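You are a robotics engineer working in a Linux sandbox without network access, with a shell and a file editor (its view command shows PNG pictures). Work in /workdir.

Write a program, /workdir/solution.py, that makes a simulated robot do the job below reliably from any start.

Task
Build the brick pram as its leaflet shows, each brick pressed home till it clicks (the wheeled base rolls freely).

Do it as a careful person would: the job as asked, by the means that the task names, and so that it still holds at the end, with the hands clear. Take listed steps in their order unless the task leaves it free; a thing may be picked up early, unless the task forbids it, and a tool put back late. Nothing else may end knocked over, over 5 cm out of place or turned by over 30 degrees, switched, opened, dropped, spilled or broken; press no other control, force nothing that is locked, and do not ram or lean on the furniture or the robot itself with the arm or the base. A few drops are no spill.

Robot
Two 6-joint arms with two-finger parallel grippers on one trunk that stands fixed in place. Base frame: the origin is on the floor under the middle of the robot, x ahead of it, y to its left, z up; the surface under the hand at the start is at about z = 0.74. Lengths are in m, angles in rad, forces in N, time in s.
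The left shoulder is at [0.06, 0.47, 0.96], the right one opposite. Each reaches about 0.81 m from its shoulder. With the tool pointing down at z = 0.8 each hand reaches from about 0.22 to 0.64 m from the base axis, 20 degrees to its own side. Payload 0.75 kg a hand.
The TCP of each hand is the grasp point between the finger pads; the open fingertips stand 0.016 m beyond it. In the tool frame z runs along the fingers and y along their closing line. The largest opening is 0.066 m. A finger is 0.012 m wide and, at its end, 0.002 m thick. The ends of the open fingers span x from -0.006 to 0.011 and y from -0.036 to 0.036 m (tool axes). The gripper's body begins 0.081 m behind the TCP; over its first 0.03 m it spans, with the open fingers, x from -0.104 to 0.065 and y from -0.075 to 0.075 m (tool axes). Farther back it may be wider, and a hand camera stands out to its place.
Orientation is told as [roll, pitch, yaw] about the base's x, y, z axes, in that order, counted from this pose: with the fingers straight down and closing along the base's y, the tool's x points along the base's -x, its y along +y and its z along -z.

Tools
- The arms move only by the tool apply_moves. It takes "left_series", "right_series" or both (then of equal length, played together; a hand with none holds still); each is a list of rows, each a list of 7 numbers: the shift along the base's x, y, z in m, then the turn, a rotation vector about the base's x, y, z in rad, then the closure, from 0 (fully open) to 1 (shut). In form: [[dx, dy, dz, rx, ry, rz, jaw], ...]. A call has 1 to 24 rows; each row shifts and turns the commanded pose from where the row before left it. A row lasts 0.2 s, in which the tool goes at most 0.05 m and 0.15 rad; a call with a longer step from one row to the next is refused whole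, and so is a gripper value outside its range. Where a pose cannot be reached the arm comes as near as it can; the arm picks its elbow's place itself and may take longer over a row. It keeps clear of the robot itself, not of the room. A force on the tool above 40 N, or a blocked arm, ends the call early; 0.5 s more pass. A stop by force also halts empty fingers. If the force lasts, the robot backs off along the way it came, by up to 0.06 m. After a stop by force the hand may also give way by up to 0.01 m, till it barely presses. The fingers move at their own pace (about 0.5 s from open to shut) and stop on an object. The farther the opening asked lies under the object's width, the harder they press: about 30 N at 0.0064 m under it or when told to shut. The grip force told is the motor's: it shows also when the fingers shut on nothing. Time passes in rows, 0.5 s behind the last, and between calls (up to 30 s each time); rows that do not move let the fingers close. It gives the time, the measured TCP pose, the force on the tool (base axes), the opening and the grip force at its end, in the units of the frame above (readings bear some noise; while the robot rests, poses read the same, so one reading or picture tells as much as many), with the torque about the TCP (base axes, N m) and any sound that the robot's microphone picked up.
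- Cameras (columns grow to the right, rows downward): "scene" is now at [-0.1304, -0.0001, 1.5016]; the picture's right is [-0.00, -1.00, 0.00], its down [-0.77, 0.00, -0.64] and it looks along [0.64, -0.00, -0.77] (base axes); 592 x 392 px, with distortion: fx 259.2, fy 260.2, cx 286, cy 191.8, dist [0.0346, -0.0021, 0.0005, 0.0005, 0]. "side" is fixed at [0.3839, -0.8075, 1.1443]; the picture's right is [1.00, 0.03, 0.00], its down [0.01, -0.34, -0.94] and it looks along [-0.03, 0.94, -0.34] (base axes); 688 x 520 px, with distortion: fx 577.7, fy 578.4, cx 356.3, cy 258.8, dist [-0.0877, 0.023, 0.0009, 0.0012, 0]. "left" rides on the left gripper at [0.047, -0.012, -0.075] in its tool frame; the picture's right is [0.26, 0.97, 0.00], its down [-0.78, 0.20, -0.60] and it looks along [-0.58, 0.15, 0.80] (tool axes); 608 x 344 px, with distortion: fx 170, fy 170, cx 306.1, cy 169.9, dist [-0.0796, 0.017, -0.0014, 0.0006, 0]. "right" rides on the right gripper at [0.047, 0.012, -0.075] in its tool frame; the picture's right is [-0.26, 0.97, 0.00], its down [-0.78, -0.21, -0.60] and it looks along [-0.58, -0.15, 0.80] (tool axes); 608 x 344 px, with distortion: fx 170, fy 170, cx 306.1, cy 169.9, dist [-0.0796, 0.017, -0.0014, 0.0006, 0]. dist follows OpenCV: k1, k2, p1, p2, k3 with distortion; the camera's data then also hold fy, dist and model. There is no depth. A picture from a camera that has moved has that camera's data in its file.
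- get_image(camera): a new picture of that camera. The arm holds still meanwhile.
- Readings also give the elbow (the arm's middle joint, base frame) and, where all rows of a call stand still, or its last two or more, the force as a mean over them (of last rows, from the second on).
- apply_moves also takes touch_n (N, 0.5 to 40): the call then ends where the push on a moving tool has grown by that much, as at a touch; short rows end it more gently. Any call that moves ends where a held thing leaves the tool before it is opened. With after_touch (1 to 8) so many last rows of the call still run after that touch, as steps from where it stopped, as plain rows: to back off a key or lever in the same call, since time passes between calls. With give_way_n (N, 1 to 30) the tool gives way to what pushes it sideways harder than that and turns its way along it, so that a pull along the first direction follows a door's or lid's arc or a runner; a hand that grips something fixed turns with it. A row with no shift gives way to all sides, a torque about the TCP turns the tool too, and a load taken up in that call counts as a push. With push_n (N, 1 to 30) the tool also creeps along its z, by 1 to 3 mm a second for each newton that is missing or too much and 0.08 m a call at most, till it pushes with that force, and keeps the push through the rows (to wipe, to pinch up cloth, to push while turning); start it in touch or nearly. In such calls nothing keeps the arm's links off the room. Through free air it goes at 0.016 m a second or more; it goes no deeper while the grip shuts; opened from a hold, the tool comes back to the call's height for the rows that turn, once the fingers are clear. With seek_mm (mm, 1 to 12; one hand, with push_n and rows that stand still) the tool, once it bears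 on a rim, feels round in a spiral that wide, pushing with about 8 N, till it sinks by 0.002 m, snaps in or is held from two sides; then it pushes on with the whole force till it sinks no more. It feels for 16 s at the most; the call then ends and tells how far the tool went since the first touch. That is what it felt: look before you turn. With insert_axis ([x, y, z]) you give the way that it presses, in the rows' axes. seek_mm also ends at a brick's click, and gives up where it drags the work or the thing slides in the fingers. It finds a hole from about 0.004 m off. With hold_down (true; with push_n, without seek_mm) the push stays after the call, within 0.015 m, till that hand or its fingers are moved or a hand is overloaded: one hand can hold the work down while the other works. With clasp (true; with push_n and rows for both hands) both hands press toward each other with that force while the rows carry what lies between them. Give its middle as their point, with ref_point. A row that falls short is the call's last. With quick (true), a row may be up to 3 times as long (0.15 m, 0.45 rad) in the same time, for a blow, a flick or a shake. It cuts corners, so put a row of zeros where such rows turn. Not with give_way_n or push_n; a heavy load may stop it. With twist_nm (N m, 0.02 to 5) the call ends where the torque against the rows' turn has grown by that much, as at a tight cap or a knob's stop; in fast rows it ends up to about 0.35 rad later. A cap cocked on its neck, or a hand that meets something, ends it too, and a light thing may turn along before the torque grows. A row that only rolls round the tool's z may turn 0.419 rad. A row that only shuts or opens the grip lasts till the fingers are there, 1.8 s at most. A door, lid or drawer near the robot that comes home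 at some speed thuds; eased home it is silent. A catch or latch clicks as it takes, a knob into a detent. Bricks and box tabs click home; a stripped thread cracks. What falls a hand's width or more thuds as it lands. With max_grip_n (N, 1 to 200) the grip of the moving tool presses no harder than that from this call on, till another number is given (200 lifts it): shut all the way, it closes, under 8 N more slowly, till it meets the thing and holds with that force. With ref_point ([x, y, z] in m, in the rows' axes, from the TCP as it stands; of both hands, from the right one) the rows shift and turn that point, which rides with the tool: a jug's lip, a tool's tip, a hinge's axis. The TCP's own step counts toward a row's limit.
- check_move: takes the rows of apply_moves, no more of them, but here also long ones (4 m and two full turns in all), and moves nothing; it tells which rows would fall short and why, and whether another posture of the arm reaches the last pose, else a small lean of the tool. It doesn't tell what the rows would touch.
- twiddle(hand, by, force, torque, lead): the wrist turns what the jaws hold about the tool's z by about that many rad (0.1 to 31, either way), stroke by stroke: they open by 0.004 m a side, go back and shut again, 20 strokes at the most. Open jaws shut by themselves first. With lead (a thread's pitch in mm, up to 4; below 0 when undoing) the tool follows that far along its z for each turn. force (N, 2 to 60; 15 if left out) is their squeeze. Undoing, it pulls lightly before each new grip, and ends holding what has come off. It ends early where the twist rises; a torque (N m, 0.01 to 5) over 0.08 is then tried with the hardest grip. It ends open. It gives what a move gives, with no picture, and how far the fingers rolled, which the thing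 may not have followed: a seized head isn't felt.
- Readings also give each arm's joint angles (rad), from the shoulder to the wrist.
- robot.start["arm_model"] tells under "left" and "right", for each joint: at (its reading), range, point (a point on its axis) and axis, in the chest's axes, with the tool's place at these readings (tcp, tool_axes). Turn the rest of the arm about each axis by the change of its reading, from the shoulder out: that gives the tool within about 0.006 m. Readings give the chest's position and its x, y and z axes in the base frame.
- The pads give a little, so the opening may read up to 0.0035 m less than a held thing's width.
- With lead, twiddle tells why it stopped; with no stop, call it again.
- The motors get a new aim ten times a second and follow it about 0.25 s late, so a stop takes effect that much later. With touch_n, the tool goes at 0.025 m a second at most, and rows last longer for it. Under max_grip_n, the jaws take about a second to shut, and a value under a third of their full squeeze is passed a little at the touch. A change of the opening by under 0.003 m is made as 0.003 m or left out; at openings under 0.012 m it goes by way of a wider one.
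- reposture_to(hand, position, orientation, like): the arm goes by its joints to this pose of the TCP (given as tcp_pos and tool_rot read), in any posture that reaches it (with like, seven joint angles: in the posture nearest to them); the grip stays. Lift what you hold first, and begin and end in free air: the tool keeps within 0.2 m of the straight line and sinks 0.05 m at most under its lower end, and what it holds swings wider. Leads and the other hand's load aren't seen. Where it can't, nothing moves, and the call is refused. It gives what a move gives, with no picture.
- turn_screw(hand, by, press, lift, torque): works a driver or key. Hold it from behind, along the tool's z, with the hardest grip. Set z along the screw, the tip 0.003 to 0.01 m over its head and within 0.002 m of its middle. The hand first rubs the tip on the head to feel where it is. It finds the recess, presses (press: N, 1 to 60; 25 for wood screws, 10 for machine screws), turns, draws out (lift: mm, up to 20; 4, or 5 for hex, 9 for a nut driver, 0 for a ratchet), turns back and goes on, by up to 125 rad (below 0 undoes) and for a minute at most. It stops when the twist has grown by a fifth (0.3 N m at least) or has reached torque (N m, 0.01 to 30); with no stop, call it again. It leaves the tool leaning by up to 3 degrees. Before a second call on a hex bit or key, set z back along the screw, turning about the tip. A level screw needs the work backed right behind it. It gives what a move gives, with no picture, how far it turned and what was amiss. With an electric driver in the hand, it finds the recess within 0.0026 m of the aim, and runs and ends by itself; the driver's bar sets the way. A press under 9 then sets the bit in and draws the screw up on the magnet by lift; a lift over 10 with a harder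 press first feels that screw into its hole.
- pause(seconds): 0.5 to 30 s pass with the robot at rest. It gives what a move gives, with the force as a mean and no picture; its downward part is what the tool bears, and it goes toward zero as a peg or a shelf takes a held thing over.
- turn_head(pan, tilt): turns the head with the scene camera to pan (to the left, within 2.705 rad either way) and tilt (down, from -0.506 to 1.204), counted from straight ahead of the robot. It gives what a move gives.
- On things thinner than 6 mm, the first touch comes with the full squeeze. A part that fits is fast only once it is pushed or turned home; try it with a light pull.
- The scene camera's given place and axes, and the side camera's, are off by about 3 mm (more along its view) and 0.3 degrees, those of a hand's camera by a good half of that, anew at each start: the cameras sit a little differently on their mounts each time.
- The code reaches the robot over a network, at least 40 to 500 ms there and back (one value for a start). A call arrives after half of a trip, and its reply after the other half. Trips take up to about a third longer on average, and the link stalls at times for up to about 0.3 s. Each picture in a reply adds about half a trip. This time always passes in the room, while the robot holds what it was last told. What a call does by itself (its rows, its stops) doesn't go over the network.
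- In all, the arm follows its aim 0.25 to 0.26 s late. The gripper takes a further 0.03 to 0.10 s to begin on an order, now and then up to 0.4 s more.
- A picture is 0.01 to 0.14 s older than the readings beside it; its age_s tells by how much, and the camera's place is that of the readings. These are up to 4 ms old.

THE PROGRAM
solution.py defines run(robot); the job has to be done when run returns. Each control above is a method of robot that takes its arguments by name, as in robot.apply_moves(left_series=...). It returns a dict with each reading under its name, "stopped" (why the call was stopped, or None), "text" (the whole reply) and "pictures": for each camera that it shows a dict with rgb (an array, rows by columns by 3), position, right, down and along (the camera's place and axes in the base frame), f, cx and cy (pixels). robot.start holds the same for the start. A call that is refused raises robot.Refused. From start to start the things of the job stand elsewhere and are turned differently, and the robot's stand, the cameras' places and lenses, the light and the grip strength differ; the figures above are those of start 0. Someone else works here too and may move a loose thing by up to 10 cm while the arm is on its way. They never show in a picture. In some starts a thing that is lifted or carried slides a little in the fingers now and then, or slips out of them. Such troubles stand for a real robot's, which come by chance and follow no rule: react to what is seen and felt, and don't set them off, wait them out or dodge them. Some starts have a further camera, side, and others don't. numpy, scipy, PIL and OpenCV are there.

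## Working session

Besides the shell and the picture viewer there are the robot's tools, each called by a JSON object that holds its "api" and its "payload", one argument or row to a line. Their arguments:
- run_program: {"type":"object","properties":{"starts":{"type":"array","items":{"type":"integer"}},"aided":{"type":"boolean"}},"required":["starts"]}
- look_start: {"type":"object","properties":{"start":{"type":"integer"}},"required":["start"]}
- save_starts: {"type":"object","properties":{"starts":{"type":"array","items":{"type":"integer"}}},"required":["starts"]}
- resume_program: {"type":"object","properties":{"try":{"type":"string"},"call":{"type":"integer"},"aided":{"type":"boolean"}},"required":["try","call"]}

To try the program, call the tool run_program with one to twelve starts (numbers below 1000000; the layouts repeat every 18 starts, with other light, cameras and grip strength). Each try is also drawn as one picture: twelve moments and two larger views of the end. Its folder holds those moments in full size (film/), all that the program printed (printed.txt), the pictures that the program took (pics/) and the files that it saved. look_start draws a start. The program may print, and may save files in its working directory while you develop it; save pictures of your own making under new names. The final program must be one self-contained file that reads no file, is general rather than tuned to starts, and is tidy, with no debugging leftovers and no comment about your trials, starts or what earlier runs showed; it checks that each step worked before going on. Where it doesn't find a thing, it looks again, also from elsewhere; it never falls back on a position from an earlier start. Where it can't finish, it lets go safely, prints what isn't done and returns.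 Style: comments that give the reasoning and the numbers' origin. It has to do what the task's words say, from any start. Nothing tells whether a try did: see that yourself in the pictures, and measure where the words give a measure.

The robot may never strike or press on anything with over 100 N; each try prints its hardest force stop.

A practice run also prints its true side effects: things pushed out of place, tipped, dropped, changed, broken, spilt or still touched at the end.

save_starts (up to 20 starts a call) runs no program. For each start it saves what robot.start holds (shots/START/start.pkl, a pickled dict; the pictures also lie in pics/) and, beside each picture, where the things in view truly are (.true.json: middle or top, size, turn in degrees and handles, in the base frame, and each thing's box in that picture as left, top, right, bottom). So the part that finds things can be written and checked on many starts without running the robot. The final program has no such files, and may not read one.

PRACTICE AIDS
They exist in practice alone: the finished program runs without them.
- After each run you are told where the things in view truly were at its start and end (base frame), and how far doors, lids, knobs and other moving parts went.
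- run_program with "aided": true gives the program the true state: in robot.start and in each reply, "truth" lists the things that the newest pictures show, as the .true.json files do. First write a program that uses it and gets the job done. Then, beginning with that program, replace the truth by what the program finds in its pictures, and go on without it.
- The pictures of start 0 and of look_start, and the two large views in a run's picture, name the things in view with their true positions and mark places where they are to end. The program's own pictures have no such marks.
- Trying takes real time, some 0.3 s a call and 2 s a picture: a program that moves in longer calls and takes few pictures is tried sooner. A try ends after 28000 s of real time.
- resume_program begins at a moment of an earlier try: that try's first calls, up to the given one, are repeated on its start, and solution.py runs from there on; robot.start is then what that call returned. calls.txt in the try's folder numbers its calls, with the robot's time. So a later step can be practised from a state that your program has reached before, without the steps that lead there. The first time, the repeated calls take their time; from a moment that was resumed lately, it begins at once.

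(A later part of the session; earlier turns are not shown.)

```bash
cd /workdir && cat src/e_arm.py src/f_hand.py
```

```text
# ---------------------------------------------------------------------------------------------
# The arms.  Each joint is a spring with friction: it stays put while its aim is within a band
# round it, and trails the aim by the band's edge when it moves.  So the program thinks in joint
# angles, adds the edge for each joint's direction, and moves as few joints as it can.  Even so
# each move ends half a millimetre off, by chance, and fine steps have to be repeated.
# ---------------------------------------------------------------------------------------------

JOINTS = [0, 1, 3, 4, 5, 6]     # the readings list a third joint, which these arms don't have
WAIST, SHOULDER, ELBOW = range(3)       # the shoulder's angle rises as the hand goes down
# Measured on the arms, for waist, shoulder, elbow, forearm, wrist and roll: aim less angle while
# the angle rises and while it falls, what each metre of reach adds to that at the shoulder, the
# scatter of a small step, and the stiffness in N m / rad.
TRAIL = np.array([[3.1, 10, 0.5, 3.1, 4.8, 4.0], [-3.0, -14, -14.3, -3.0, -4.3, -3.1]]) * 1e-3
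SAG = np.outer([-27.9, -65.5], np.eye(6)[SHOULDER]) * 1e-3
SCATTER = np.array([1, 2.2, 3, 2, 2.3, 2.2]) * 1e-3
STIFFNESS = np.array([250, 255, 250, 110, 110, 110])
WRIST_TO_TCP = 0.2
JOINT_SETS = np.array(list(itertools.product((False, True), repeat=6))[1:])


class Kinematics:
    def __init__(self, start, side):
        model, chest = start["arm_model"][side], np.array(start["chest position"])
        self.zero, self.limits, self.points, axes = (
            np.array(model[key])[JOINTS] for key in ("at", "range", "point", "axis"))
        self.points += chest
        self.axes = axes / np.linalg.norm(axes, axis=1)[:, None]
        u, _, v = np.linalg.svd(np.array(model["tool_axes"]).T)
        self.tool = pose(u @ v, model["tcp"] + chest)

    def forward(self, angles):
        """The tool's pose and its Jacobian."""
        T, axes, points = np.eye(4), [], []
        for axis, point, angle in zip(self.axes, self.points, angles - self.zero):
            axes.append(T[:3, :3] @ axis)
            points.append(apply(T, point))
            R = turn(axis * angle)
            T = T @ pose(R, point - R @ point)
        T = T @ self.tool
        return T, np.vstack([np.cross(axes, T[:3, 3] - points).T, np.transpose(axes)])

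    def wrist(self, T):
        """From the shoulder to the wrist, with the tool at T."""
        return T[:3, 3] - WRIST_TO_TCP * T[:3, 2] - self.points[SHOULDER]

    def solve(self, T, near=None):
        """The joint angles for the tool at T, or None."""
        if near is None:
            (x, y, _), (x0, y0, _) = self.wrist(T), self.wrist(self.tool)
            waist = self.zero[0] + self.axes[0, 2] * (np.arctan2(y, x) - np.arctan2(y0, x0))
            near = np.array([waist, 0.2, 1.3, 0, 1.3, 0])   # elbow up, hand down
            here, jacobian = self.forward(near)
            near[5] = rotvec(T[:3, :3] @ here[:3, :3].T) @ jacobian[3:, 5]
        angles = near.copy()
        for _ in range(40):
            here, jacobian = self.forward(angles)
            miss = np.r_[T[:3, 3] - here[:3, 3], rotvec(T[:3, :3] @ here[:3, :3].T)]
            if np.abs(miss).max() < 1e-6:
                angles[5] = (angles[5] + np.pi) % (2 * np.pi) - np.pi
                inside = (angles > self.limits[:, 0] + 0.06) & (angles < self.limits[:, 1] - 0.06)
                return angles if inside.all() else None
            step = np.linalg.solve(jacobian.T @ jacobian + 1e-6 * np.eye(6), jacobian.T @ miss)
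            angles += step * min(1, 0.3 / np.abs(step).max())
        return None


class Arm:
    """An arm's motion.  Its poses are the survey's: the readings, corrected by lean and bias."""

    def __init__(self, robot, side):
        self.robot, self.side = robot, side
        self.kinematics = Kinematics(robot.start, side)
        self.lean, self.bias = np.eye(3), np.zeros(3)
        self.learnt = np.zeros((2, 6))      # what the bands' edges have turned out to differ by
        self.closure, self.parked = 0.0, False
        self.clicks = self.pops = 0         # bricks heard going home and coming loose
        self._take(robot.start)
        self.aim = self.angles.copy()

    def _take(self, reply):
        """The TCP's place is told finely and the angles coarsely, so both are merged."""
        def reading(name):
            return np.array(reply[f"{self.side}_{name}"])

        angles = reading("joint angles")[JOINTS]
        T, jacobian = self.kinematics.forward(angles)
        R = Rotation.from_euler("xyz", reading("tool_rot")).as_matrix() @ TOOL_DOWN
        miss = np.r_[reading("tcp_pos") - T[:3, 3], rotvec(R @ T[:3, :3].T)]
        weighted = jacobian.T * spread(15, 1) ** 2
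        self.angles = angles + np.linalg.solve(weighted @ jacobian + np.eye(6), weighted @ miss)
        self.read_pose, self.jacobian = self.kinematics.forward(self.angles)
        self.width, self.force = float(reading("width")), np.linalg.norm(reading("ft_force"))

    def call(self, name, **arguments):
        try:
            reply = getattr(self.robot, name)(**arguments)
        except self.robot.Refused as refusal:
            raise Setback(f"the robot refused: {refusal}") from None
        self.clicks += "click" in str(reply.get("heard"))
        self.pops += "pop" in str(reply.get("heard"))
        return reply

    @property
    def tool(self):
        return pose(self.lean @ self.read_pose[:3, :3], self.read_pose[:3, 3] + self.bias)

    def as_read(self, T):
        return pose(self.lean.T @ T[:3, :3], T[:3, 3] - self.bias)

    def stretch(self, T):
        return np.linalg.norm(self.kinematics.wrist(self.as_read(T)))

    def solve(self, T, near=None):
        angles = self.kinematics.solve(self.as_read(T), near)
        if angles is None:
            raise Setback(f"the {self.side} arm does not reach there")
        return angles

    def band(self, angles):
        """The bands' edges.  The reach is that of the gripper's middle, 0.1 m behind the TCP."""
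        T, jacobian = self.kinematics.forward(angles)
        motion = jacobian[:3, SHOULDER] - 0.1 * np.cross(jacobian[3:, SHOULDER], T[:3, 2])
        return TRAIL - SAG * motion[2]

    def send(self, aims, pace=0.04, rest=0):
        """Takes the commanded pose through the joint aims, by pace a row at most.  Gives why the
        robot stopped it, or None."""
        rows, T = [], self.kinematics.forward(self.aim)[0]
        for aim in aims:
            goal = self.kinematics.forward(aim)[0]
            shift, rotation = goal[:3, 3] - T[:3, 3], rotvec(goal[:3, :3] @ T[:3, :3].T)
            count = int(max(np.linalg.norm(shift) / pace, np.linalg.norm(rotation) / 0.14)) + 1
            rows += [[*(shift / count).tolist(), *(rotation / count).tolist(), self.closure]] * count
            T = goal
        rows += [[0] * 6 + [self.closure]] * rest
        self.aim, self.parked = aims[-1].copy(), False
        for first in range(0, len(rows), 24):
            reply = self.call("apply_moves", **{f"{self.side}_series": rows[first:first + 24]})
            self._take(reply)
            if reply["stopped"]:
                self.aim = self.angles.copy()   # a stop puts the command where the tool is
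                return reply["stopped"]
        return None

    def move(self, aims, pace):
        stopped = self.send(aims, pace)
        if stopped:
            raise Setback(f"the {self.side} arm was stopped: {stopped}")

    def follow(self, path, pace=0.04):
        """Takes the joints through the angles of the path.  One that need not move gets its aim
        in the middle of its band, where it does not creep."""
        aims, angles = [], self.angles
        for goal in path:
            edges = self.band(goal) + self.learnt
            aims.append(goal + np.select([goal > angles, goal < angles], edges, edges.mean(0)))
            angles = goal
        self.move(aims, pace)

    def step(self, change):
        """A small step of the joints.  A share of what it falls short by goes into the bands'
        edges, both the one that was used and the other, as friction and sag differ from start to
        start and from posture to posture."""
        goal = self.angles + change
        self.follow([goal], pace=0.012)
        shares = np.array([[0.2, 0.1], [0.1, 0.2]])[:, (change < 0).astype(int)] * (change != 0)
        self.learnt += shares * np.clip(goal - self.angles, -0.008, 0.008)
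        self.learnt = np.clip(self.learnt, -0.012, 0.012)

    def urge(self, joint, amount):
        """Moves one joint's aim on, slowly, whether or not the joint can follow."""
        self.move([self.aim + amount * np.eye(6)[joint]], pace=0.001)

    def travel(self, *goals, pace=0.04):
        """Goes straight from goal to goal.  The hand turns on the way as the joints would turn
        it, so the roll never runs into its stop."""
        path, angles = [], self.angles
        for goal in goals:
            end = self.solve(goal)
            here, there = (self.kinematics.forward(a)[0][:3, 3] for a in (angles, end))
            count = int(max(np.linalg.norm(there - here) / 0.04,
                            np.abs(end - angles).max() / 0.25)) + 1
            for t in np.arange(1, count) / count:
                between = angles + t * (end - angles)
                T = pose(self.kinematics.forward(between)[0][:3, :3], here + t * (there - here))
                straight = self.kinematics.solve(T, between)
                path.append(between if straight is None else straight)
            path.append(end)
            angles = end
        self.follow(path, pace)

    def rise(self, height):
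        """Goes straight up, or as nearly so as the arm's length allows."""
        inward = -unit(self.kinematics.wrist(self.read_pose) * (1, 1, 0))
        for share in (0, 0.1, 0.3, 0.6):
            goal = moved(self.tool, (Z + share * inward) * height)
            if self.stretch(goal) < 0.597:
                break
        self.travel(goal, pace=0.02)

    def open_to(self, opening):
        self.closure = float(np.clip(1 - opening / FULL_OPENING, 0, 1))
        self.send([self.aim], rest=3)

    def edges(self):
        return self.band(self.angles) + self.learnt

    def load(self):
        """How hard the tool presses down, by the shoulder's spring."""
        strain = (self.aim - self.angles - self.edges()[0])[SHOULDER]
        return STIFFNESS[SHOULDER] * strain / -self.jacobian[2, SHOULDER]

    def bear(self, force, steps):
        """Urges the shoulder down till the tool bears on something with about that force."""
        for _ in range(steps):
            if self.load() < force:
                self.urge(SHOULDER, 0.003)

    def slack_aim(self, shoulder_edge=None):
        """The aim that leaves the joints at ease, with the shoulder's at an edge of its band if
        it is about to move."""
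        aim = self.angles + self.edges().mean(0)
        if shoulder_edge is not None:
            aim[SHOULDER] = (self.angles + self.edges()[shoulder_edge])[SHOULDER]
        return aim

    def push(self, start, force, pace=0.003):
        """Presses down along the line through the read pose start.  Each joint's aim is moved by
        just what the force bends it, so that the tool does not wander sideways."""
        miss = np.r_[(start[:3, 3] - self.read_pose[:3, 3]) * (1, 1, 0),
                     rotvec(start[:3, :3] @ self.read_pose[:3, :3].T)]
        aim = self.slack_aim(0) + np.linalg.solve(self.jacobian, miss) \
            - self.jacobian[2] * force / STIFFNESS
        return self.send([aim], pace, rest=3)       # a click is heard only during a call

    def ease(self):
        """Stops pressing, without moving or pulling."""
        self.send([self.slack_aim()], pace=0.012)

    def park(self):
        """Straight ahead of its shoulder and high up, the arm hides nothing from the scene
        camera.  reposture_to also sets the command outright, so small errors don't add up."""
        goal = pose(TOOL_DOWN, self.kinematics.points[SHOULDER] + (0.3, 0, 0.1))
        angles = self.kinematics.solve(goal)
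        if self.tool[2, 3] < CLEAR_Z:
            self.rise(CLEAR_Z - self.tool[2, 3])
        self.travel(pose(self.lean @ goal[:3, :3], goal[:3, 3] + self.bias))
        self._take(self.call("reposture_to", hand=self.side, position=goal[:3, 3].tolist(),
                             orientation=[0, 0, 0], like=np.insert(angles, 2, 0).tolist()))
        self.aim, self.parked, self.learnt = angles, True, self.learnt / 2


# ---------------------------------------------------------------------------------------------
# A hand with its camera
# ---------------------------------------------------------------------------------------------

# The left camera's place and axes (right, down, along) in the tool's frame, as the task gives
# them; the right one is its mirror image.
LEFT_MOUNT = pose(np.array([[0.2559, -0.7756, -0.5770], [0.9667, 0.2052, 0.1529],
                            [-0.0002, -0.5969, 0.8023]]), (0.0471, -0.0125, -0.076))
RIGHT_MOUNT = np.diag([1, -1, 1, 1]) @ LEFT_MOUNT @ np.diag([-1, 1, 1, 1])


class Hand(Arm):
    def __init__(self, robot, side):
        super().__init__(robot, side)
        self.nominal_mount = self.mount = LEFT_MOUNT if side == "left" else RIGHT_MOUNT
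        self.mount_errors = []
        self.board_colour = None
        self.held = None        # the pose of the thing in the fingers, in the tool's frame
        self.docked = False     # that thing is on the pram's studs and may cling to them

    def look(self):
        view = View(self.call("get_image", camera=self.side)["pictures"][self.side])
        if self.width > 0.064 and self.held is None and len(self.mount_errors) < 7:
            self._calibrate(view)
        view.pose = self.tool @ self.mount
        for side in (-1, 1):
            wedge = np.vstack([finger_section(self.width, side, h) for h in (0, 62 * MM)])
            for corners in (wedge, finger_knuckle(self.width, side)):
                fill_hull(view.blind, view.project(self.tool, corners), 1)
        view.blind = grown(view.blind, 3)
        colour = view.board_colour()
        self.board_colour = self.board_colour if colour is None else colour
        if self.board_colour is None:
            raise Setback(f"the {self.side} camera does not see the board")
        view.sort_colours(self.board_colour)
        return view

    def _calibrate(self, view):
        """The camera sits some millimetres off its given place.  The open fingertips show by how
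        much; the median keeps out a picture with something dark behind them."""
        view.pose = self.nominal_mount
        tool = locate(view, finger_outline(self.width), np.eye(4), spread(2.6 * MM, 0.2 * DEG))
        self.mount_errors.append(offset(np.eye(4), tool))
        self.mount = inverse(nudged(np.eye(4), np.median(self.mount_errors, axis=0))) \
            @ self.nominal_mount

    def register(self, seen, expected, level=True, axes=(1, 1, 1)):
        """Corrects the arm's readings by a thing that was seen elsewhere than expected, and
        gives the thing's pose after that.  The hand truly leans by up to 6 degrees, so a thing
        that is known to lie level tells where down is.  The readings' place is good to a
        centimetre or so; what is left over is the thing's own."""
        R = turn(np.cross(seen[:3, :3] @ expected[2, :3], Z) * level)
        if np.linalg.norm(rotvec(R @ self.lean)) > 11 * DEG:
            raise Setback("it does not lie level")
        tool = pose(R, seen[:3, 3] - R @ seen[:3, 3]) @ self.tool
        self.lean = R @ self.lean
        bias = tool[:3, 3] - self.read_pose[:3, 3]
        self.bias = np.clip(bias + (expected[:3, 3] - seen[:3, 3]) * axes, -0.025, 0.025)
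        return pose(R @ seen[:3, :3], seen[:3, 3] + self.bias - bias)

    def response(self, goal, carried):
        """How the frame carried (given in the tool's) moves with each joint, in goal's axes."""
        arm = self.tool[:3, :3] @ carried[:3, 3]
        shift = self.jacobian[:3] + np.cross(self.jacobian[3:].T, arm).T
        return np.vstack([goal[:3, :3].T @ shift, goal[:3, :3].T @ self.jacobian[3:]])

    def miss(self, goal, carried, drop=0.0):
        """By how much the frame carried would miss goal after sinking by drop.  Only the
        shoulder moves for that, which follows an arc; the arm's give at the touch takes back
        about half of the arc's way sideways."""
        miss, response = offset(goal, self.tool @ carried), self.response(goal, carried)
        if drop:
            arc = np.eye(6)
            arc[:2, 2] = -0.5 * response[:2, SHOULDER] / response[2, SHOULDER]
            miss, response = arc @ miss - np.r_[Z * drop, 0, 0, 0], arc @ response
        return miss, response

    def trim(self, miss, response, tolerance):
        """One step against the miss, with the set of joints that promises to leave least of it:
        each joint that moves adds its own scatter."""
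        miss, response = miss / tolerance, response / tolerance[:, None]
        best, least = None, np.inf
        for joints in JOINT_SETS:
            change = np.zeros(6)
            change[joints] = -np.linalg.lstsq(response[:, joints], miss, rcond=None)[0]
            left = np.sum((miss + response @ change) ** 2) \
                + 0.5 * np.sum((response * SCATTER)[:, joints] ** 2)
            if left < least:
                best, least = change, left
        self.step(best)

    def line_up(self, sight, drop, tolerance, pictures):
        """Trims till the miss is within the tolerance by the readings, and then checks by a new
        picture, with a third more for its noise.  sight(again) gives the goal and the frame
        carried, from a new picture if again."""
        for count in range(pictures + 1):
            goal, carried = sight(count > 0)
            if (np.abs(self.miss(goal, carried, drop)[0]) < 1.33 * tolerance).all():
                return True
            for _ in range(4 if count < pictures else 0):
                self.trim(*self.miss(goal, carried, drop), tolerance)
                if (np.abs(self.miss(goal, carried, drop)[0]) < tolerance).all():
                    break
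        return False

    def sink(self, goal, carried, depth, swing=0.0):
        """Lowers the frame carried along goal's z with the shoulder alone.  The other joints are
        put at ease, so that they don't give way when it touches.  The waist turns by swing, most
        of it beforehand."""
        start, end = self.slack_aim(), self.slack_aim(0)
        end[SHOULDER] -= depth / self.response(goal, carried)[2, SHOULDER]
        if swing:
            turned = (self.angles + self.edges()[int(swing < 0)])[WAIST]
            start[WAIST], end[WAIST] = turned + 0.7 * swing, turned + swing
        self.move([start, end] if swing else [end], pace=0.004)
```

```bash
cd /workdir && cat src/h_skills.py
```

```text
# ---------------------------------------------------------------------------------------------
# Picking up and putting down
# ---------------------------------------------------------------------------------------------

CARRY_HEIGHT = 0.04     # over the loose bricks, yet so low that one that slips stays near


def tolerance(x, y, z, *angles):
    """From millimetres and degrees."""
    return np.r_[np.array([x, y, z]) * MM, np.array(angles) * DEG]


def find_again(view, shapes, T):
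    """The pose of a known thing, with one of these shapes, within a few centimetres of T."""
    fits = []
    for shape in shapes:
        for guess in (spot(view, shape, T, np.arange(-15, 16, 5) * DEG, 0.035).pose, T):
            seen = locate(view, shape, guess, spread(6 * MM, 4 * DEG))
            fits.append((support(view, shape, seen), seen))
    found, seen = max(fits, key=lambda fit: (fit[0] - 0.3).sum())
    if found.mean() < 0.4:
        raise Setback("it is not where it was")
    return seen


def identify(view, item, kinds, level, slant):
    """From afar, bricks of one colour look alike and a fallen one like an upright one.  From
    close by, the colour suggests what lies there and the edges decide, as gloss can wash a
    colour out.  Gives the kind, its pose as seen and the level pose that it was sought from."""
    foot, guesses = pose(p=(*item.middle()[:2], level)), []
    for kind in dict.fromkeys(kinds):
        for rest in rests(kind):
            span = 360 // len(symmetries(kind)) if abs(rest[2, 2]) > 0.9 else 360
            for first in range(0, span, 90):
                yaws = np.arange(first, min(span, first + 90), 15) * DEG
                guesses.append((kind, spot(view, SHAPES[kind], foot @ rest, yaws, 0.03)))
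    least = max(0.6 * max(sighting.score for _, sighting in guesses), 20)
    guesses = [(kind, spot(view, SHAPES[kind], rough.pose, np.arange(-9, 10, 3) * DEG, 0.006).pose)
               for kind, rough in guesses if rough.score > least]
    shifts = [0] if guesses else [0, -0.012, 0.012]
    guesses += [(item.kind, moved(item.pose, (x, y, 0))) for x in shifts for y in shifts]
    fits = []
    for kind, guess in guesses:
        try:
            seen = locate(view, SHAPES[kind], guess, spread(6 * MM, slant))
            found, colour = support(view, SHAPES[kind], seen), spot(view, SHAPES[kind], seen, [0], MM)
        except Setback:
            continue
        if found.mean() > 0.6 - 0.25 * min(colour.fill + 0.4, 0):
            likely = 1 if guess[2, 2] > 0.9 else 0.4       # few bricks have fallen over
            fits.append((likely * (found - 0.6).sum() + 0.02 * colour.score, kind, seen, guess))
    return max(fits, key=lambda fit: fit[0])[1:] if fits else None


class Approach:
    """Guides the empty hand to the planned grip on a thing."""

    def __init__(self, table, plan, shape, T):
        self.table, self.hand, self.grip = table, plan.hand, plan.grip
        self.shape, self.pose, self.up = shape, T, T[2, :3]
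        # A brick on the board's edge or loose on the pram may lie aslant, and then tells nothing
        # of where down is.
        sides = [table.inside_board(corner) for corner in apply(T, shape.corners())]
        self.riding = plan.item is not table.pram and plan.item.riding
        self.level = (min(sides) > 3 * MM or max(sides) < -3 * MM) and not self.riding
        # A level frame between the fingertips: x toward the camera, y along the closing line.
        self.tips = pose(turn(Y * -self.grip.tilt) @ np.diag([1, -1, -1]), TIP)

    def goal(self, height=0.0):
        return self.pose @ self.grip.tool @ self.tips @ pose(p=Z * height)

    def go(self, height, pace=0.012):
        self.hand.travel(self.goal(height) @ inverse(self.tips), pace=pace)

    def sight(self, height, again=True):
        """For Hand.line_up.  The thing may have been nudged sideways, but it lies as it did."""
        if again:
            view, guess = self.hand.look(), levelled(self.pose, self.up)
            seen = locate(view, self.shape, guess, spread(2.5 * MM, 2.5 * DEG))
            self.pose = self.hand.register(seen, guess, level=False, axes=Z)
            if support(view, self.shape, self.pose).mean() < 0.4:
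                raise Setback("it is no longer where it was")
        return self.goal(height), self.tips

    def come_near(self):
        """Goes to 3 cm over the thing."""
        hand = self.hand
        if hand.closure:
            hand.open_to(FULL_OPENING)
        near = self.goal(self.grip.entry + 0.03) @ inverse(self.tips)
        path = [moved(near, Z * 0.05), near]
        if hand.stretch(path[0]) > 0.595:
            path[0][:3, 3] -= 0.03 * unit(hand.kinematics.wrist(near) * (1, 1, 0))
        hand.travel(*path)

    def settle(self):
        """Goes to just over the studs."""
        above = self.grip.entry + STUD_HEIGHT + 4 * MM
        self.go(above)
        self.sight(above)
        if not self.hand.line_up(lambda again: self.sight(above, again), 0,
                                 tolerance(2.3, 1.7, 2.3, 2, 2.3, 2.3), 4):
            raise Setback("the hand does not settle over it")


class Pickup(Approach):
    """Takes a loose brick or the pram."""

    def __init__(self, table, plan):
        self.item, self.is_pram = plan.item, plan.item is table.pram
        thing = (table.pram, table.pram_pose) if self.is_pram else (plan.item.shape, plan.item.pose)
        super().__init__(table, plan, *thing)

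    def run(self):
        hand, grip = self.hand, self.grip
        self.table.rider = None     # if this fails, the pram has to be reviewed anew
        self.come_near()
        known = self.is_pram or self.item.inspected
        seen = find_again(hand.look(), [self.shape], self.pose) if known else self.inspect()
        self.pose = hand.register(seen, self.pose, self.level)
        self.up = self.pose[2, :3]
        self.settle()
        if grip.opening < FULL_OPENING:
            hand.open_to(grip.opening)
        else:
            self.thread()
        self.go(0, pace=0.004)
        self.sight(0)
        depth = 0.65 if grip.entry < 6 * MM else 1.1
        if not hand.line_up(lambda again: self.sight(0, again), 0,
                            tolerance(1.6, 2.3, depth, 2, 2.3, 3), 4):
            raise Setback("the fingers do not get down beside it")
        miss, _ = hand.miss(self.goal(), self.tips)
        hand.open_to(0)
        if abs(hand.width + MM - grip.width) > 3 * MM:      # the pads give by about 1 mm
            raise Setback("the fingers did not close on it")
        # The pads have centred it and set it square to their closing line.
        hand.held = nudged(self.tips, -miss * (1, 0, 1, 0, 1, 0)) @ inverse(self.tips) \
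            @ inverse(grip.tool)
        hand.docked = self.riding

    def inspect(self):
        """Looks whether the brick is what and where the survey took it to be, if need be from a
        second place, where the gloss lies elsewhere.  Gives its pose."""
        hand, item = self.hand, self.item
        kinds = [slot.kind for slot in self.table.missing() if slot.kind.colour == item.kind.colour]
        for aside in (0, 0.03):
            if aside:
                hand.travel(moved(hand.tool, unit(hand.tool[:3, 0] * (1, 1, 0)) * aside))
            fit = identify(hand.look(), item, kinds, self.table.level(item.middle()),
                           (4 if self.level else 7) * DEG)
            if fit:
                break
        else:
            self.table.phantoms.append(item)
            raise Setback("it is not where it was")
        kind, seen, resting = fit
        seen, resting = min(((seen @ same, resting @ same) for same in symmetries(kind)),
                            key=lambda pair: -np.trace(pair[0][:3, :3].T @ item.pose[:3, :3]))
        as_planned = kind == item.kind and np.linalg.norm(offset(item.pose, seen)[3:]) < 30 * DEG
        found = Item(kind, resting, inspected=True)
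        found.pose = moved(resting, (item.middle() - found.middle()) * (1, 1, 0))
        self.table.items[self.table.items.index(item)] = self.item = found
        if not as_planned:
            raise Setback(f"from close by it is a {kind.name} that lies otherwise")
        self.pose = found.pose
        return seen

    def thread(self):
        """Across four studs the open fingers have only 1.2 mm to spare on each side."""
        inside, drop = self.grip.entry - 2 * MM, 6 * MM
        for _ in range(6):
            self.hand.line_up(lambda again: self.sight(inside, again), drop,
                              tolerance(1.6, 0.45, 1.2, 1, 2, 1.4), 4)
            miss, _ = self.hand.miss(self.goal(inside), self.tips)
            self.hand.sink(self.goal(), self.tips, miss[2] + 1.5 * MM)
            miss, _ = self.hand.miss(*self.sight(inside))
            if miss[2] < 0.8 * MM and abs(miss[1]) < 1.8 * MM:
                return
            self.go(inside + drop)
            self.sight(inside)
        raise Setback("the fingers do not get over its ends")


def check_hold(hand, grip):
    if hand.width < grip.width - 4 * MM:
        hand.held = None
        raise Setback("it slipped out of the fingers")


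def let_go(hand, opening):
    hand.ease()
    hand.open_to(opening)
    hand.held, hand.docked = None, False
    hand.rise(0.03)


def lift_off(hand):
    """Raises what has been gripped to the height for carrying, or off the pram."""
    hand.rise(max(BOARD_Z + CARRY_HEIGHT + 0.012 - hand.tool[2, 3], 0.025))
    hand.docked = False


def lower(hand, grip):
    """Lowers the held thing till it stands, by feel, as that height is known only roughly."""
    for _ in range(20):
        check_hold(hand, grip)
        height = hand.tool[2, 3]
        hand.travel(moved(hand.tool, Z * -4 * MM), pace=0.003)
        if hand.tool[2, 3] > height - 1.3 * MM:
            break


def put_down(hand, grip, goal):
    lift_off(hand)
    tool = goal @ inverse(hand.held)
    here = hand.tool
    height = max(here[2, 3], tool[2, 3] + CARRY_HEIGHT)
    hand.travel(moved(here, Z * (height - here[2, 3])), moved(tool, Z * (height - tool[2, 3])),
                pace=0.025)
    hand.travel(moved(tool, Z * 10 * MM), pace=0.012)
    lower(hand, grip)
    let_go(hand, grip.opening)


# ---------------------------------------------------------------------------------------------
# Fitting a brick
# ---------------------------------------------------------------------------------------------

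# Studs enter a brick only within about 0.65 mm of the right place; it then drops by 0.9 mm.
CATCH, DROP = 0.65 * MM, 0.9 * MM
LANDING = 0.55 * MM     # the scatter of a brick's place as it is set down
ERRORS = np.linspace(-1.5, 1.5, 61) * MM    # that the camera may make along the pram


def catches(error):
    """The chance that the studs catch a brick that is so far off."""
    return 0.8 * np.exp(-(error / CATCH) ** 4)


def bell(value, width):
    return np.exp(-0.5 * (value / width) ** 2)


class Fitting:
    """Takes the held brick to its slot and presses it home."""

    def __init__(self, table, plan):
        self.table, self.hand, self.grip, self.slot = table, plan.hand, plan.grip, plan.slot
        self.shape, self.gripped = SHAPES[plan.slot.kind], plan.hand.held
        self.pram_pose, self.pram_support = table.pram_pose, 0.7
        # Turns the brick's frame so that it has the pram's axes when the brick is in place.
        self.square = pose(plan.goal[:3, :3].T @ table.pram_pose[:3, :3])
        # The camera's error, as measured on bricks that had gone home: it is larger when it looks
        # along the pram, and the edge of a neighbour draws that of the brick.
        self.likelihoods = bell(ERRORS - (0.5 * MM if self.slot.berth[0] else 0),
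                                (0.4 if self.slot.closing[1] else 0.3) * MM)
        self.clicks, self.pops = plan.hand.clicks, plan.hand.pops
        # The brick is set down on the side away from any neighbour and slid across the pram, by
        # this much more than the camera says.
        self.side = np.sign(self.slot.pose[1, 3]) or 1
        self.doubt = (1.8 if self.slot.slim else 1.0) * MM
        # Heights are seen up to 1.3 mm off, so they are judged against those seen on the studs.
        self.heights, self.hand_on_studs = [], plan.hand.read_pose[2, 3]

    @property
    def on_studs(self):
        return np.median(self.heights or [STUD_HEIGHT])

    def seat(self, height=0.0):
        return self.pram_pose @ pose(p=self.slot.pose[:3, 3] + Z * height)

    def carried(self):
        return self.hand.held @ self.square

    def gap(self):
        return offset(self.seat(), self.hand.tool @ self.carried())

    def clicked(self):
        return self.hand.clicks > self.clicks

    def sunk(self):
        gap = self.gap()
        return np.linalg.norm(gap[:2]) < 2.5 * MM \
            and -2.5 * MM < gap[2] < max(STUD_HEIGHT / 2, self.on_studs - 2.6 * MM)

    def see_brick(self, view):
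        """Each fit starts from the pose in which the brick was gripped, or the small errors of
        fit upon fit would add up.  A brick that has slid in the fingers is sought afresh."""
        hand, shape = self.hand, self.shape
        view.screens = [(self.table.pram, self.pram_pose, 0)]
        guess = hand.tool @ self.gripped
        seen = locate(view, shape, guess, spread(1.5 * MM, 2.5 * DEG))
        if np.linalg.norm(offset(guess, seen)[:3]) > 2.5 * MM \
                or support(view, shape, seen).mean() < 0.5:
            seen = max(seen, locate(view, shape, seen, spread(4 * MM, 6 * DEG)),
                       key=lambda T: support(view, shape, T).mean())
            self.gripped = inverse(hand.tool) @ seen
        hand.held = inverse(hand.tool) @ seen
        view.screens = [(shape, seen, 0.7 * MM)]
        return seen

    def look(self):
        """Measures brick and pram.  Gives whether the pram stands on its four wheels; a brick
        that touches it may tip it or lift it."""
        hand, pram = self.hand, self.table.pram
        check_hold(hand, self.grip)
        try:
            view = hand.look()
            self.see_brick(view)
            seen = locate(view, pram, self.pram_pose, spread(2.5 * MM, 2 * DEG))
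            if support(view, pram, seen).mean() < 0.85 * self.pram_support:
                seen = find_again(view, [pram], levelled(self.pram_pose))
            self.pram_support = max(support(view, pram, seen).mean(), 0.6)
        except Setback:
            if hand.docked:
                return False
            raise
        self.table.pram_pose = levelled(seen)
        self.table.pram_pose[2, 3] = BOARD_Z + DECK_HEIGHT
        self.pram_pose = seen if hand.docked else hand.register(seen, self.table.pram_pose, axes=Z)
        return self.pram_pose[2, 2] > np.cos(3 * DEG)

    def run(self):
        self.table.doubtful = self.slot
        if self.hand.docked and not self.lift():    # it was gripped on the pram, and is stuck
            return self.finish()
        self.come_near()
        self.come_down()
        for _ in range(14):
            if self.table.wheel_margin() < WHEEL_MARGIN \
                    or self.hand.stretch(self.hand.tool) > LONGEST_STRETCH + 0.008:
                raise Setback("the pram has rolled too far")
            if not self.line_up():
                continue
            if self.touch() and self.slide() and self.press():
                return self.leave()
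            if not self.lift():
                return self.finish()
        raise Misfit("the brick does not go onto its studs")

    def come_near(self):
        """Carries the brick low as far as it can, then over the pram, and finds that."""
        hand, pram = self.hand, self.table.pram
        lift_off(hand)
        check_hold(hand, self.grip)
        self.see_brick(hand.look())
        height = max(pram.corners()[:, 2].max() - self.slot.pose[2, 3], 0) + 24 * MM
        over = self.seat(height) @ inverse(self.carried())
        away = (hand.tool[:3, 3] - over[:3, 3]) * (1, 1, 0)
        path = [moved(over, unit(away) * min(0.1, np.linalg.norm(away))), over]
        if np.linalg.norm(away) > 0.18:
            path.insert(0, moved(over, unit(away) * 0.16 + Z * (hand.tool[2, 3] - over[2, 3])))
        hand.travel(*path, pace=0.03)
        check_hold(hand, self.grip)
        view = hand.look()
        view.blind = np.maximum(view.blind, view.silhouette(self.shape, self.see_brick(view)))
        self.pram_pose = hand.register(find_again(view, [pram], self.pram_pose), self.pram_pose)

    def sight(self, place):
        """For Hand.line_up, toward a place that is given from the seat."""
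        def sight(again):
            if again:
                self.look()
            return nudged(self.seat(), place), self.carried()
        return sight

    def come_down(self):
        """To just over the neighbours, then past them to just over the studs."""
        berth = self.slot.berth
        for height, aside in ((BRICK + 11 * MM if berth.any() else 17 * MM, 2.1 * MM),
                              (10 * MM, 0.9 * MM)):
            place = np.r_[berth * (aside + self.doubt), height, 0, 0, 0]
            self.hand.travel(nudged(self.seat(), place) @ inverse(self.carried()), pace=0.008)
            self.look()
            if not self.hand.line_up(self.sight(place), 0, tolerance(1.4, 1.4, 3, 1.7, 1.7, 2), 4):
                raise Setback("the brick does not settle over its place")

    def waist(self):
        """How the brick moves over the pram as the waist turns."""
        return self.hand.response(self.seat(), self.carried())[:, WAIST]

    def swing(self):
        """The turn of the waist that takes a brick 3 mm toward the neighbour that guides it.  The
        pram rolls back from it, and that leaves the brick two seams off, which the studs catch."""
        return 3 * MM / self.waist()[0] if self.slot.abuts else 0.0

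    def line_up(self):
        """Along x the brick has to be right before it touches, since the pram then rolls along
        with it; the aim is the place with the best chance after the tries so far."""
        slot, waist = self.slot, self.waist()
        ahead = ERRORS[np.argmax(bell(ERRORS[:, None] - ERRORS, LANDING) @ self.likelihoods)]
        aside = self.side * (self.doubt + 0.9 * MM)
        # Its top leans away from a neighbour that it slides toward, so as not to meet it early.
        place = np.array([ahead, aside, STUD_HEIGHT, -slot.berth[1] * 1.5 * DEG, 0,
                          aside * waist[5] / waist[1]])
        # A turn may put the outermost studs off by 0.25 mm sideways and by 0.35 mm in height.
        span = (slot.extent - 0.99) * PITCH / 2
        limits = tolerance(0.45, 0.9, 1.5, 1, 1, 5)
        limits[3:] = np.minimum(limits[3:], MM * np.r_[0.35 / span[::-1], 0.25 / span.max()])
        if slot.abuts:
            place -= self.swing() * waist
            place[0], place[4], limits[0] = -0.8 * MM, 0.5 * DEG, 0.8 * MM
        return self.hand.line_up(self.sight(place), 3.4 * MM, limits, 4)

    def set_down(self, swing=0.0):
        """Lowers the brick till it bears lightly.  Gives whether the pram stays level."""
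        hand, load = self.hand, 2 if self.slot.overhangs else 2.5
        clearance = max(0, hand.read_pose[2, 3] - self.hand_on_studs)
        hand.docked, self.clicks = True, hand.clicks
        hand.sink(self.seat(), self.carried(), clearance + 0.8 * MM * load, swing)
        hand.bear(load, 8)
        return self.look()

    def touch(self):
        """Gives whether the brick has come to rest on its studs, with a chance to be caught."""
        self.hand_on_studs = self.hand.read_pose[2, 3] - (self.gap()[2] - self.on_studs)
        level, gap = self.set_down(self.swing()), self.gap()
        if level and gap[2] < -3 * MM:
            self.hand.docked = False
            raise Misfit("there is nothing under the brick")
        if gap[2] > STUD_HEIGHT + 1.8 * MM:     # it rests on a neighbour
            self.likelihoods *= 1 - catches(gap[0] - ERRORS)
            return False
        chance = catches(gap[0] - ERRORS) @ self.likelihoods / self.likelihoods.sum()
        return level and (chance > 0.1 or gap[2] < self.on_studs - DROP
                          or self.slot.abuts and gap[0] > 0)

    def slide(self):
        """Slides the brick across the studs, which the waist does at a constant height.  Gives
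        whether it dropped in or stuck there."""
        hand, side, waist = self.hand, self.side, self.waist()[1]
        first = gap = self.gap()
        if self.heights and abs(gap[1]) < self.doubt and gap[2] < self.on_studs - DROP:
            return True
        edge = hand.edges()[int(side * waist > 0), WAIST]
        slack, strain = (hand.angles - hand.aim)[WAIST] + edge, 0.0
        # The arm bends by 3 or 4 mm before a brick begins to slide.
        while strain < 6 * MM and side * gap[1] > 0.2 * MM - self.doubt:
            if abs(gap[1]) > self.doubt or strain > 0:
                self.heights.append(gap[2])
            step = np.clip(side * gap[1] + self.doubt, MM, 1.8 * MM)
            hand.urge(WAIST, slack - side * step / waist)
            if not self.look():
                return False
            last, gap = gap, self.gap()
            slack, strain = 0, strain + step - side * (last[1] - gap[1])
            if abs(gap[1]) < self.doubt and gap[2] < first[2] - 0.6 * DROP:
                return True
        if abs(gap[1]) < self.doubt and strain >= 6 * MM:
            return True
        self.likelihoods *= 1 - catches((first[0] + gap[0]) / 2 - ERRORS)
        return False

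    def lift(self):
        """Raises the brick a little.  Gives whether it came free; if the studs have entered, the
        pram comes along."""
        hand = self.hand
        start = max(hand.read_pose[2, 3], self.hand_on_studs - 2 * MM)
        hand.move([hand.slack_aim(1)], pace=0.012)
        for wanted in (2 * MM, 4 * MM, 6 * MM, 8 * MM):
            for _ in range(12):
                if hand.read_pose[2, 3] < start + wanted:
                    hand.urge(SHOULDER, -0.004)
            level, gap = self.look(), self.gap()
            if level and gap[2] > self.on_studs + 1.8 * MM or np.abs(gap[:2]).max() > PITCH / 2:
                hand.docked = False
                return True
            if wanted > 5 * MM and gap[2] < self.on_studs:
                break
        return False

    def press(self):
        """Presses harder step by step till the click, short of the robot's stop at 40 N; a stud
        takes up to 4.5 N.  Gives whether the brick went down.  The long bricks of the handle are
        only pressed so far that they stay on."""
        hand, start, slot = self.hand, self.hand.read_pose, self.slot
        if slot.tips_pram:
            hand.push(start, 3.3)
            return self.look() and -2.5 * MM < self.gap()[2] < self.on_studs - 0.7 * DROP
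        hardest = min(40, 12 + 4.5 * slot.studs)
        for load in (3, 5.5) if slot.overhangs else np.linspace(4 + slot.studs, hardest, 6):
            if hand.push(start, load) or not self.look() or hand.force > 33 \
                    or self.sunk() and self.clicked():
                break
        return self.sunk()

    def finish(self):
        """Presses a brick that is stuck on its studs."""
        self.set_down()
        self.press()
        self.leave()

    def leave(self):
        """The brick is left for review if no click was heard, as happens between two calls, or
        if anything was heard coming loose."""
        hand, grip = self.hand, self.grip
        home = self.sunk() and self.clicked()
        # Beside the pink plate the fingertips stand between studs and have little room.
        let_go(hand, grip.width + 3.5 * MM if self.slot.kind == PINK_PLATE else grip.opening)
        if home and hand.pops == self.pops and not self.slot.tips_pram:
            self.table.fill(self.slot)


class Review(Approach):
    """Looks after a brick that may have been left on the pram without a click.  If it is in its
    slot, the fingertips press it home from above, where they cannot slip along it."""

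    def __init__(self, table, plan):
        self.slot = plan.slot
        super().__init__(table, plan, table.pram_shapes()[1], table.pram_pose)

    def find_brick(self):
        """The brick's pose in its slot's frame, or None if it is not near there."""
        table, kind, view = self.table, self.slot.kind, self.hand.look()
        self.pose = self.hand.register(find_again(view, table.pram_shapes(), self.pose), self.pose)
        view.pose = self.hand.tool @ self.hand.mount
        seat = self.pose @ self.slot.pose

        def explains(brick):
            """The bricks beneath have like edges, so the pram must look more like one with it."""
            view.screens = []
            shapes = pram_shape(table.built, (kind, inverse(self.pose) @ brick)), table.pram
            with_it, without = ((support(view, shape, self.pose) - 0.6).sum() for shape in shapes)
            view.screens = [(table.pram, self.pose, 0)]
            return with_it > without and support(view, SHAPES[kind], brick).mean() > 0.55

        view.screens = [(table.pram, self.pose, 0)]
        brick = locate(view, SHAPES[kind], moved(seat, Z * 2 * MM),
                       tolerance(0.5, 0.5, 2.5, 1, 1, 1))
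        if offset(seat, brick)[2] > -2 * MM and explains(brick):
            return inverse(seat) @ brick
        fit = identify(view, Item(kind, moved(seat, Z * 2 * MM)), [kind], seat[2, 3] + STUD_HEIGHT,
                       4 * DEG)
        return inverse(seat) @ fit[1] if fit and explains(fit[1]) else None

    def in_slot(self, brick):
        return brick is not None and brick[2, 2] > np.cos(8 * DEG) \
            and np.linalg.norm(brick[:2, 3]) < 1.5 * MM

    def run(self):
        table, hand = self.table, self.hand
        self.come_near()
        brick, clicks, pops = self.find_brick(), hand.clicks, hand.pops
        if self.in_slot(brick):
            self.press()
            brick = self.find_brick()
        # A brick whose click went unheard is flush and stays silent now.
        flush = STUD_HEIGHT / (1.8 if hand.clicks > clicks else 2.5)
        if brick is None:
            table.doubtful = None
        elif not self.in_slot(brick) or brick[2, 3] > flush:
            table.rider = self.slot.pose @ brick
        elif hand.pops == pops:
            table.fill(self.slot)

    def press(self):
        """The last push on a big brick is quick enough to get past the robot's stop at 40 N, and
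        ends at 50 N.  The handle gets every push, as a click there may be a lower brick's."""
        hand, slot = self.hand, self.slot
        hand.open_to(self.grip.width)
        self.settle()
        limits = tolerance(1.2, 1, 1.5, 0.45, 2.3, 1.5) if slot.tips_pram \
            else tolerance(0.8, 0.9, 1.5, 2.3, 2.3, 3)
        if not hand.line_up(lambda again: self.sight(0, again), 7 * MM, limits, 5):
            raise Setback("the fingertips do not settle over it")
        hand.sink(self.goal(), self.tips, 4 * MM)
        hand.bear(2 if slot.overhangs else 3, 10)
        start, clicks = hand.read_pose, hand.clicks
        forces = (10, 17, 24, 30, 50)[:1 + slot.studs // 2]
        if slot.overhangs:
            forces = (4, 6.5, 8.5, 14, 20, 27)[:2 + slot.studs]
        for force in forces:
            if hand.push(start, force, 0.003 if force < 40 else 0.012) \
                    or hand.clicks > clicks and not slot.overhangs:
                break
        hand.ease()
        hand.rise(0.03)
        hand.open_to(FULL_OPENING)
```

```bash
cd /workdir && cat > solution.py <<'EOF'
import sys; sys.path.insert(0,'/workdir/tmp')
import dev
def run(robot): dev.run(robot,stop_after=99,max_setbacks=5,resume='auto')
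EOF
cp -r src src_038
```

```text
(no output)
```

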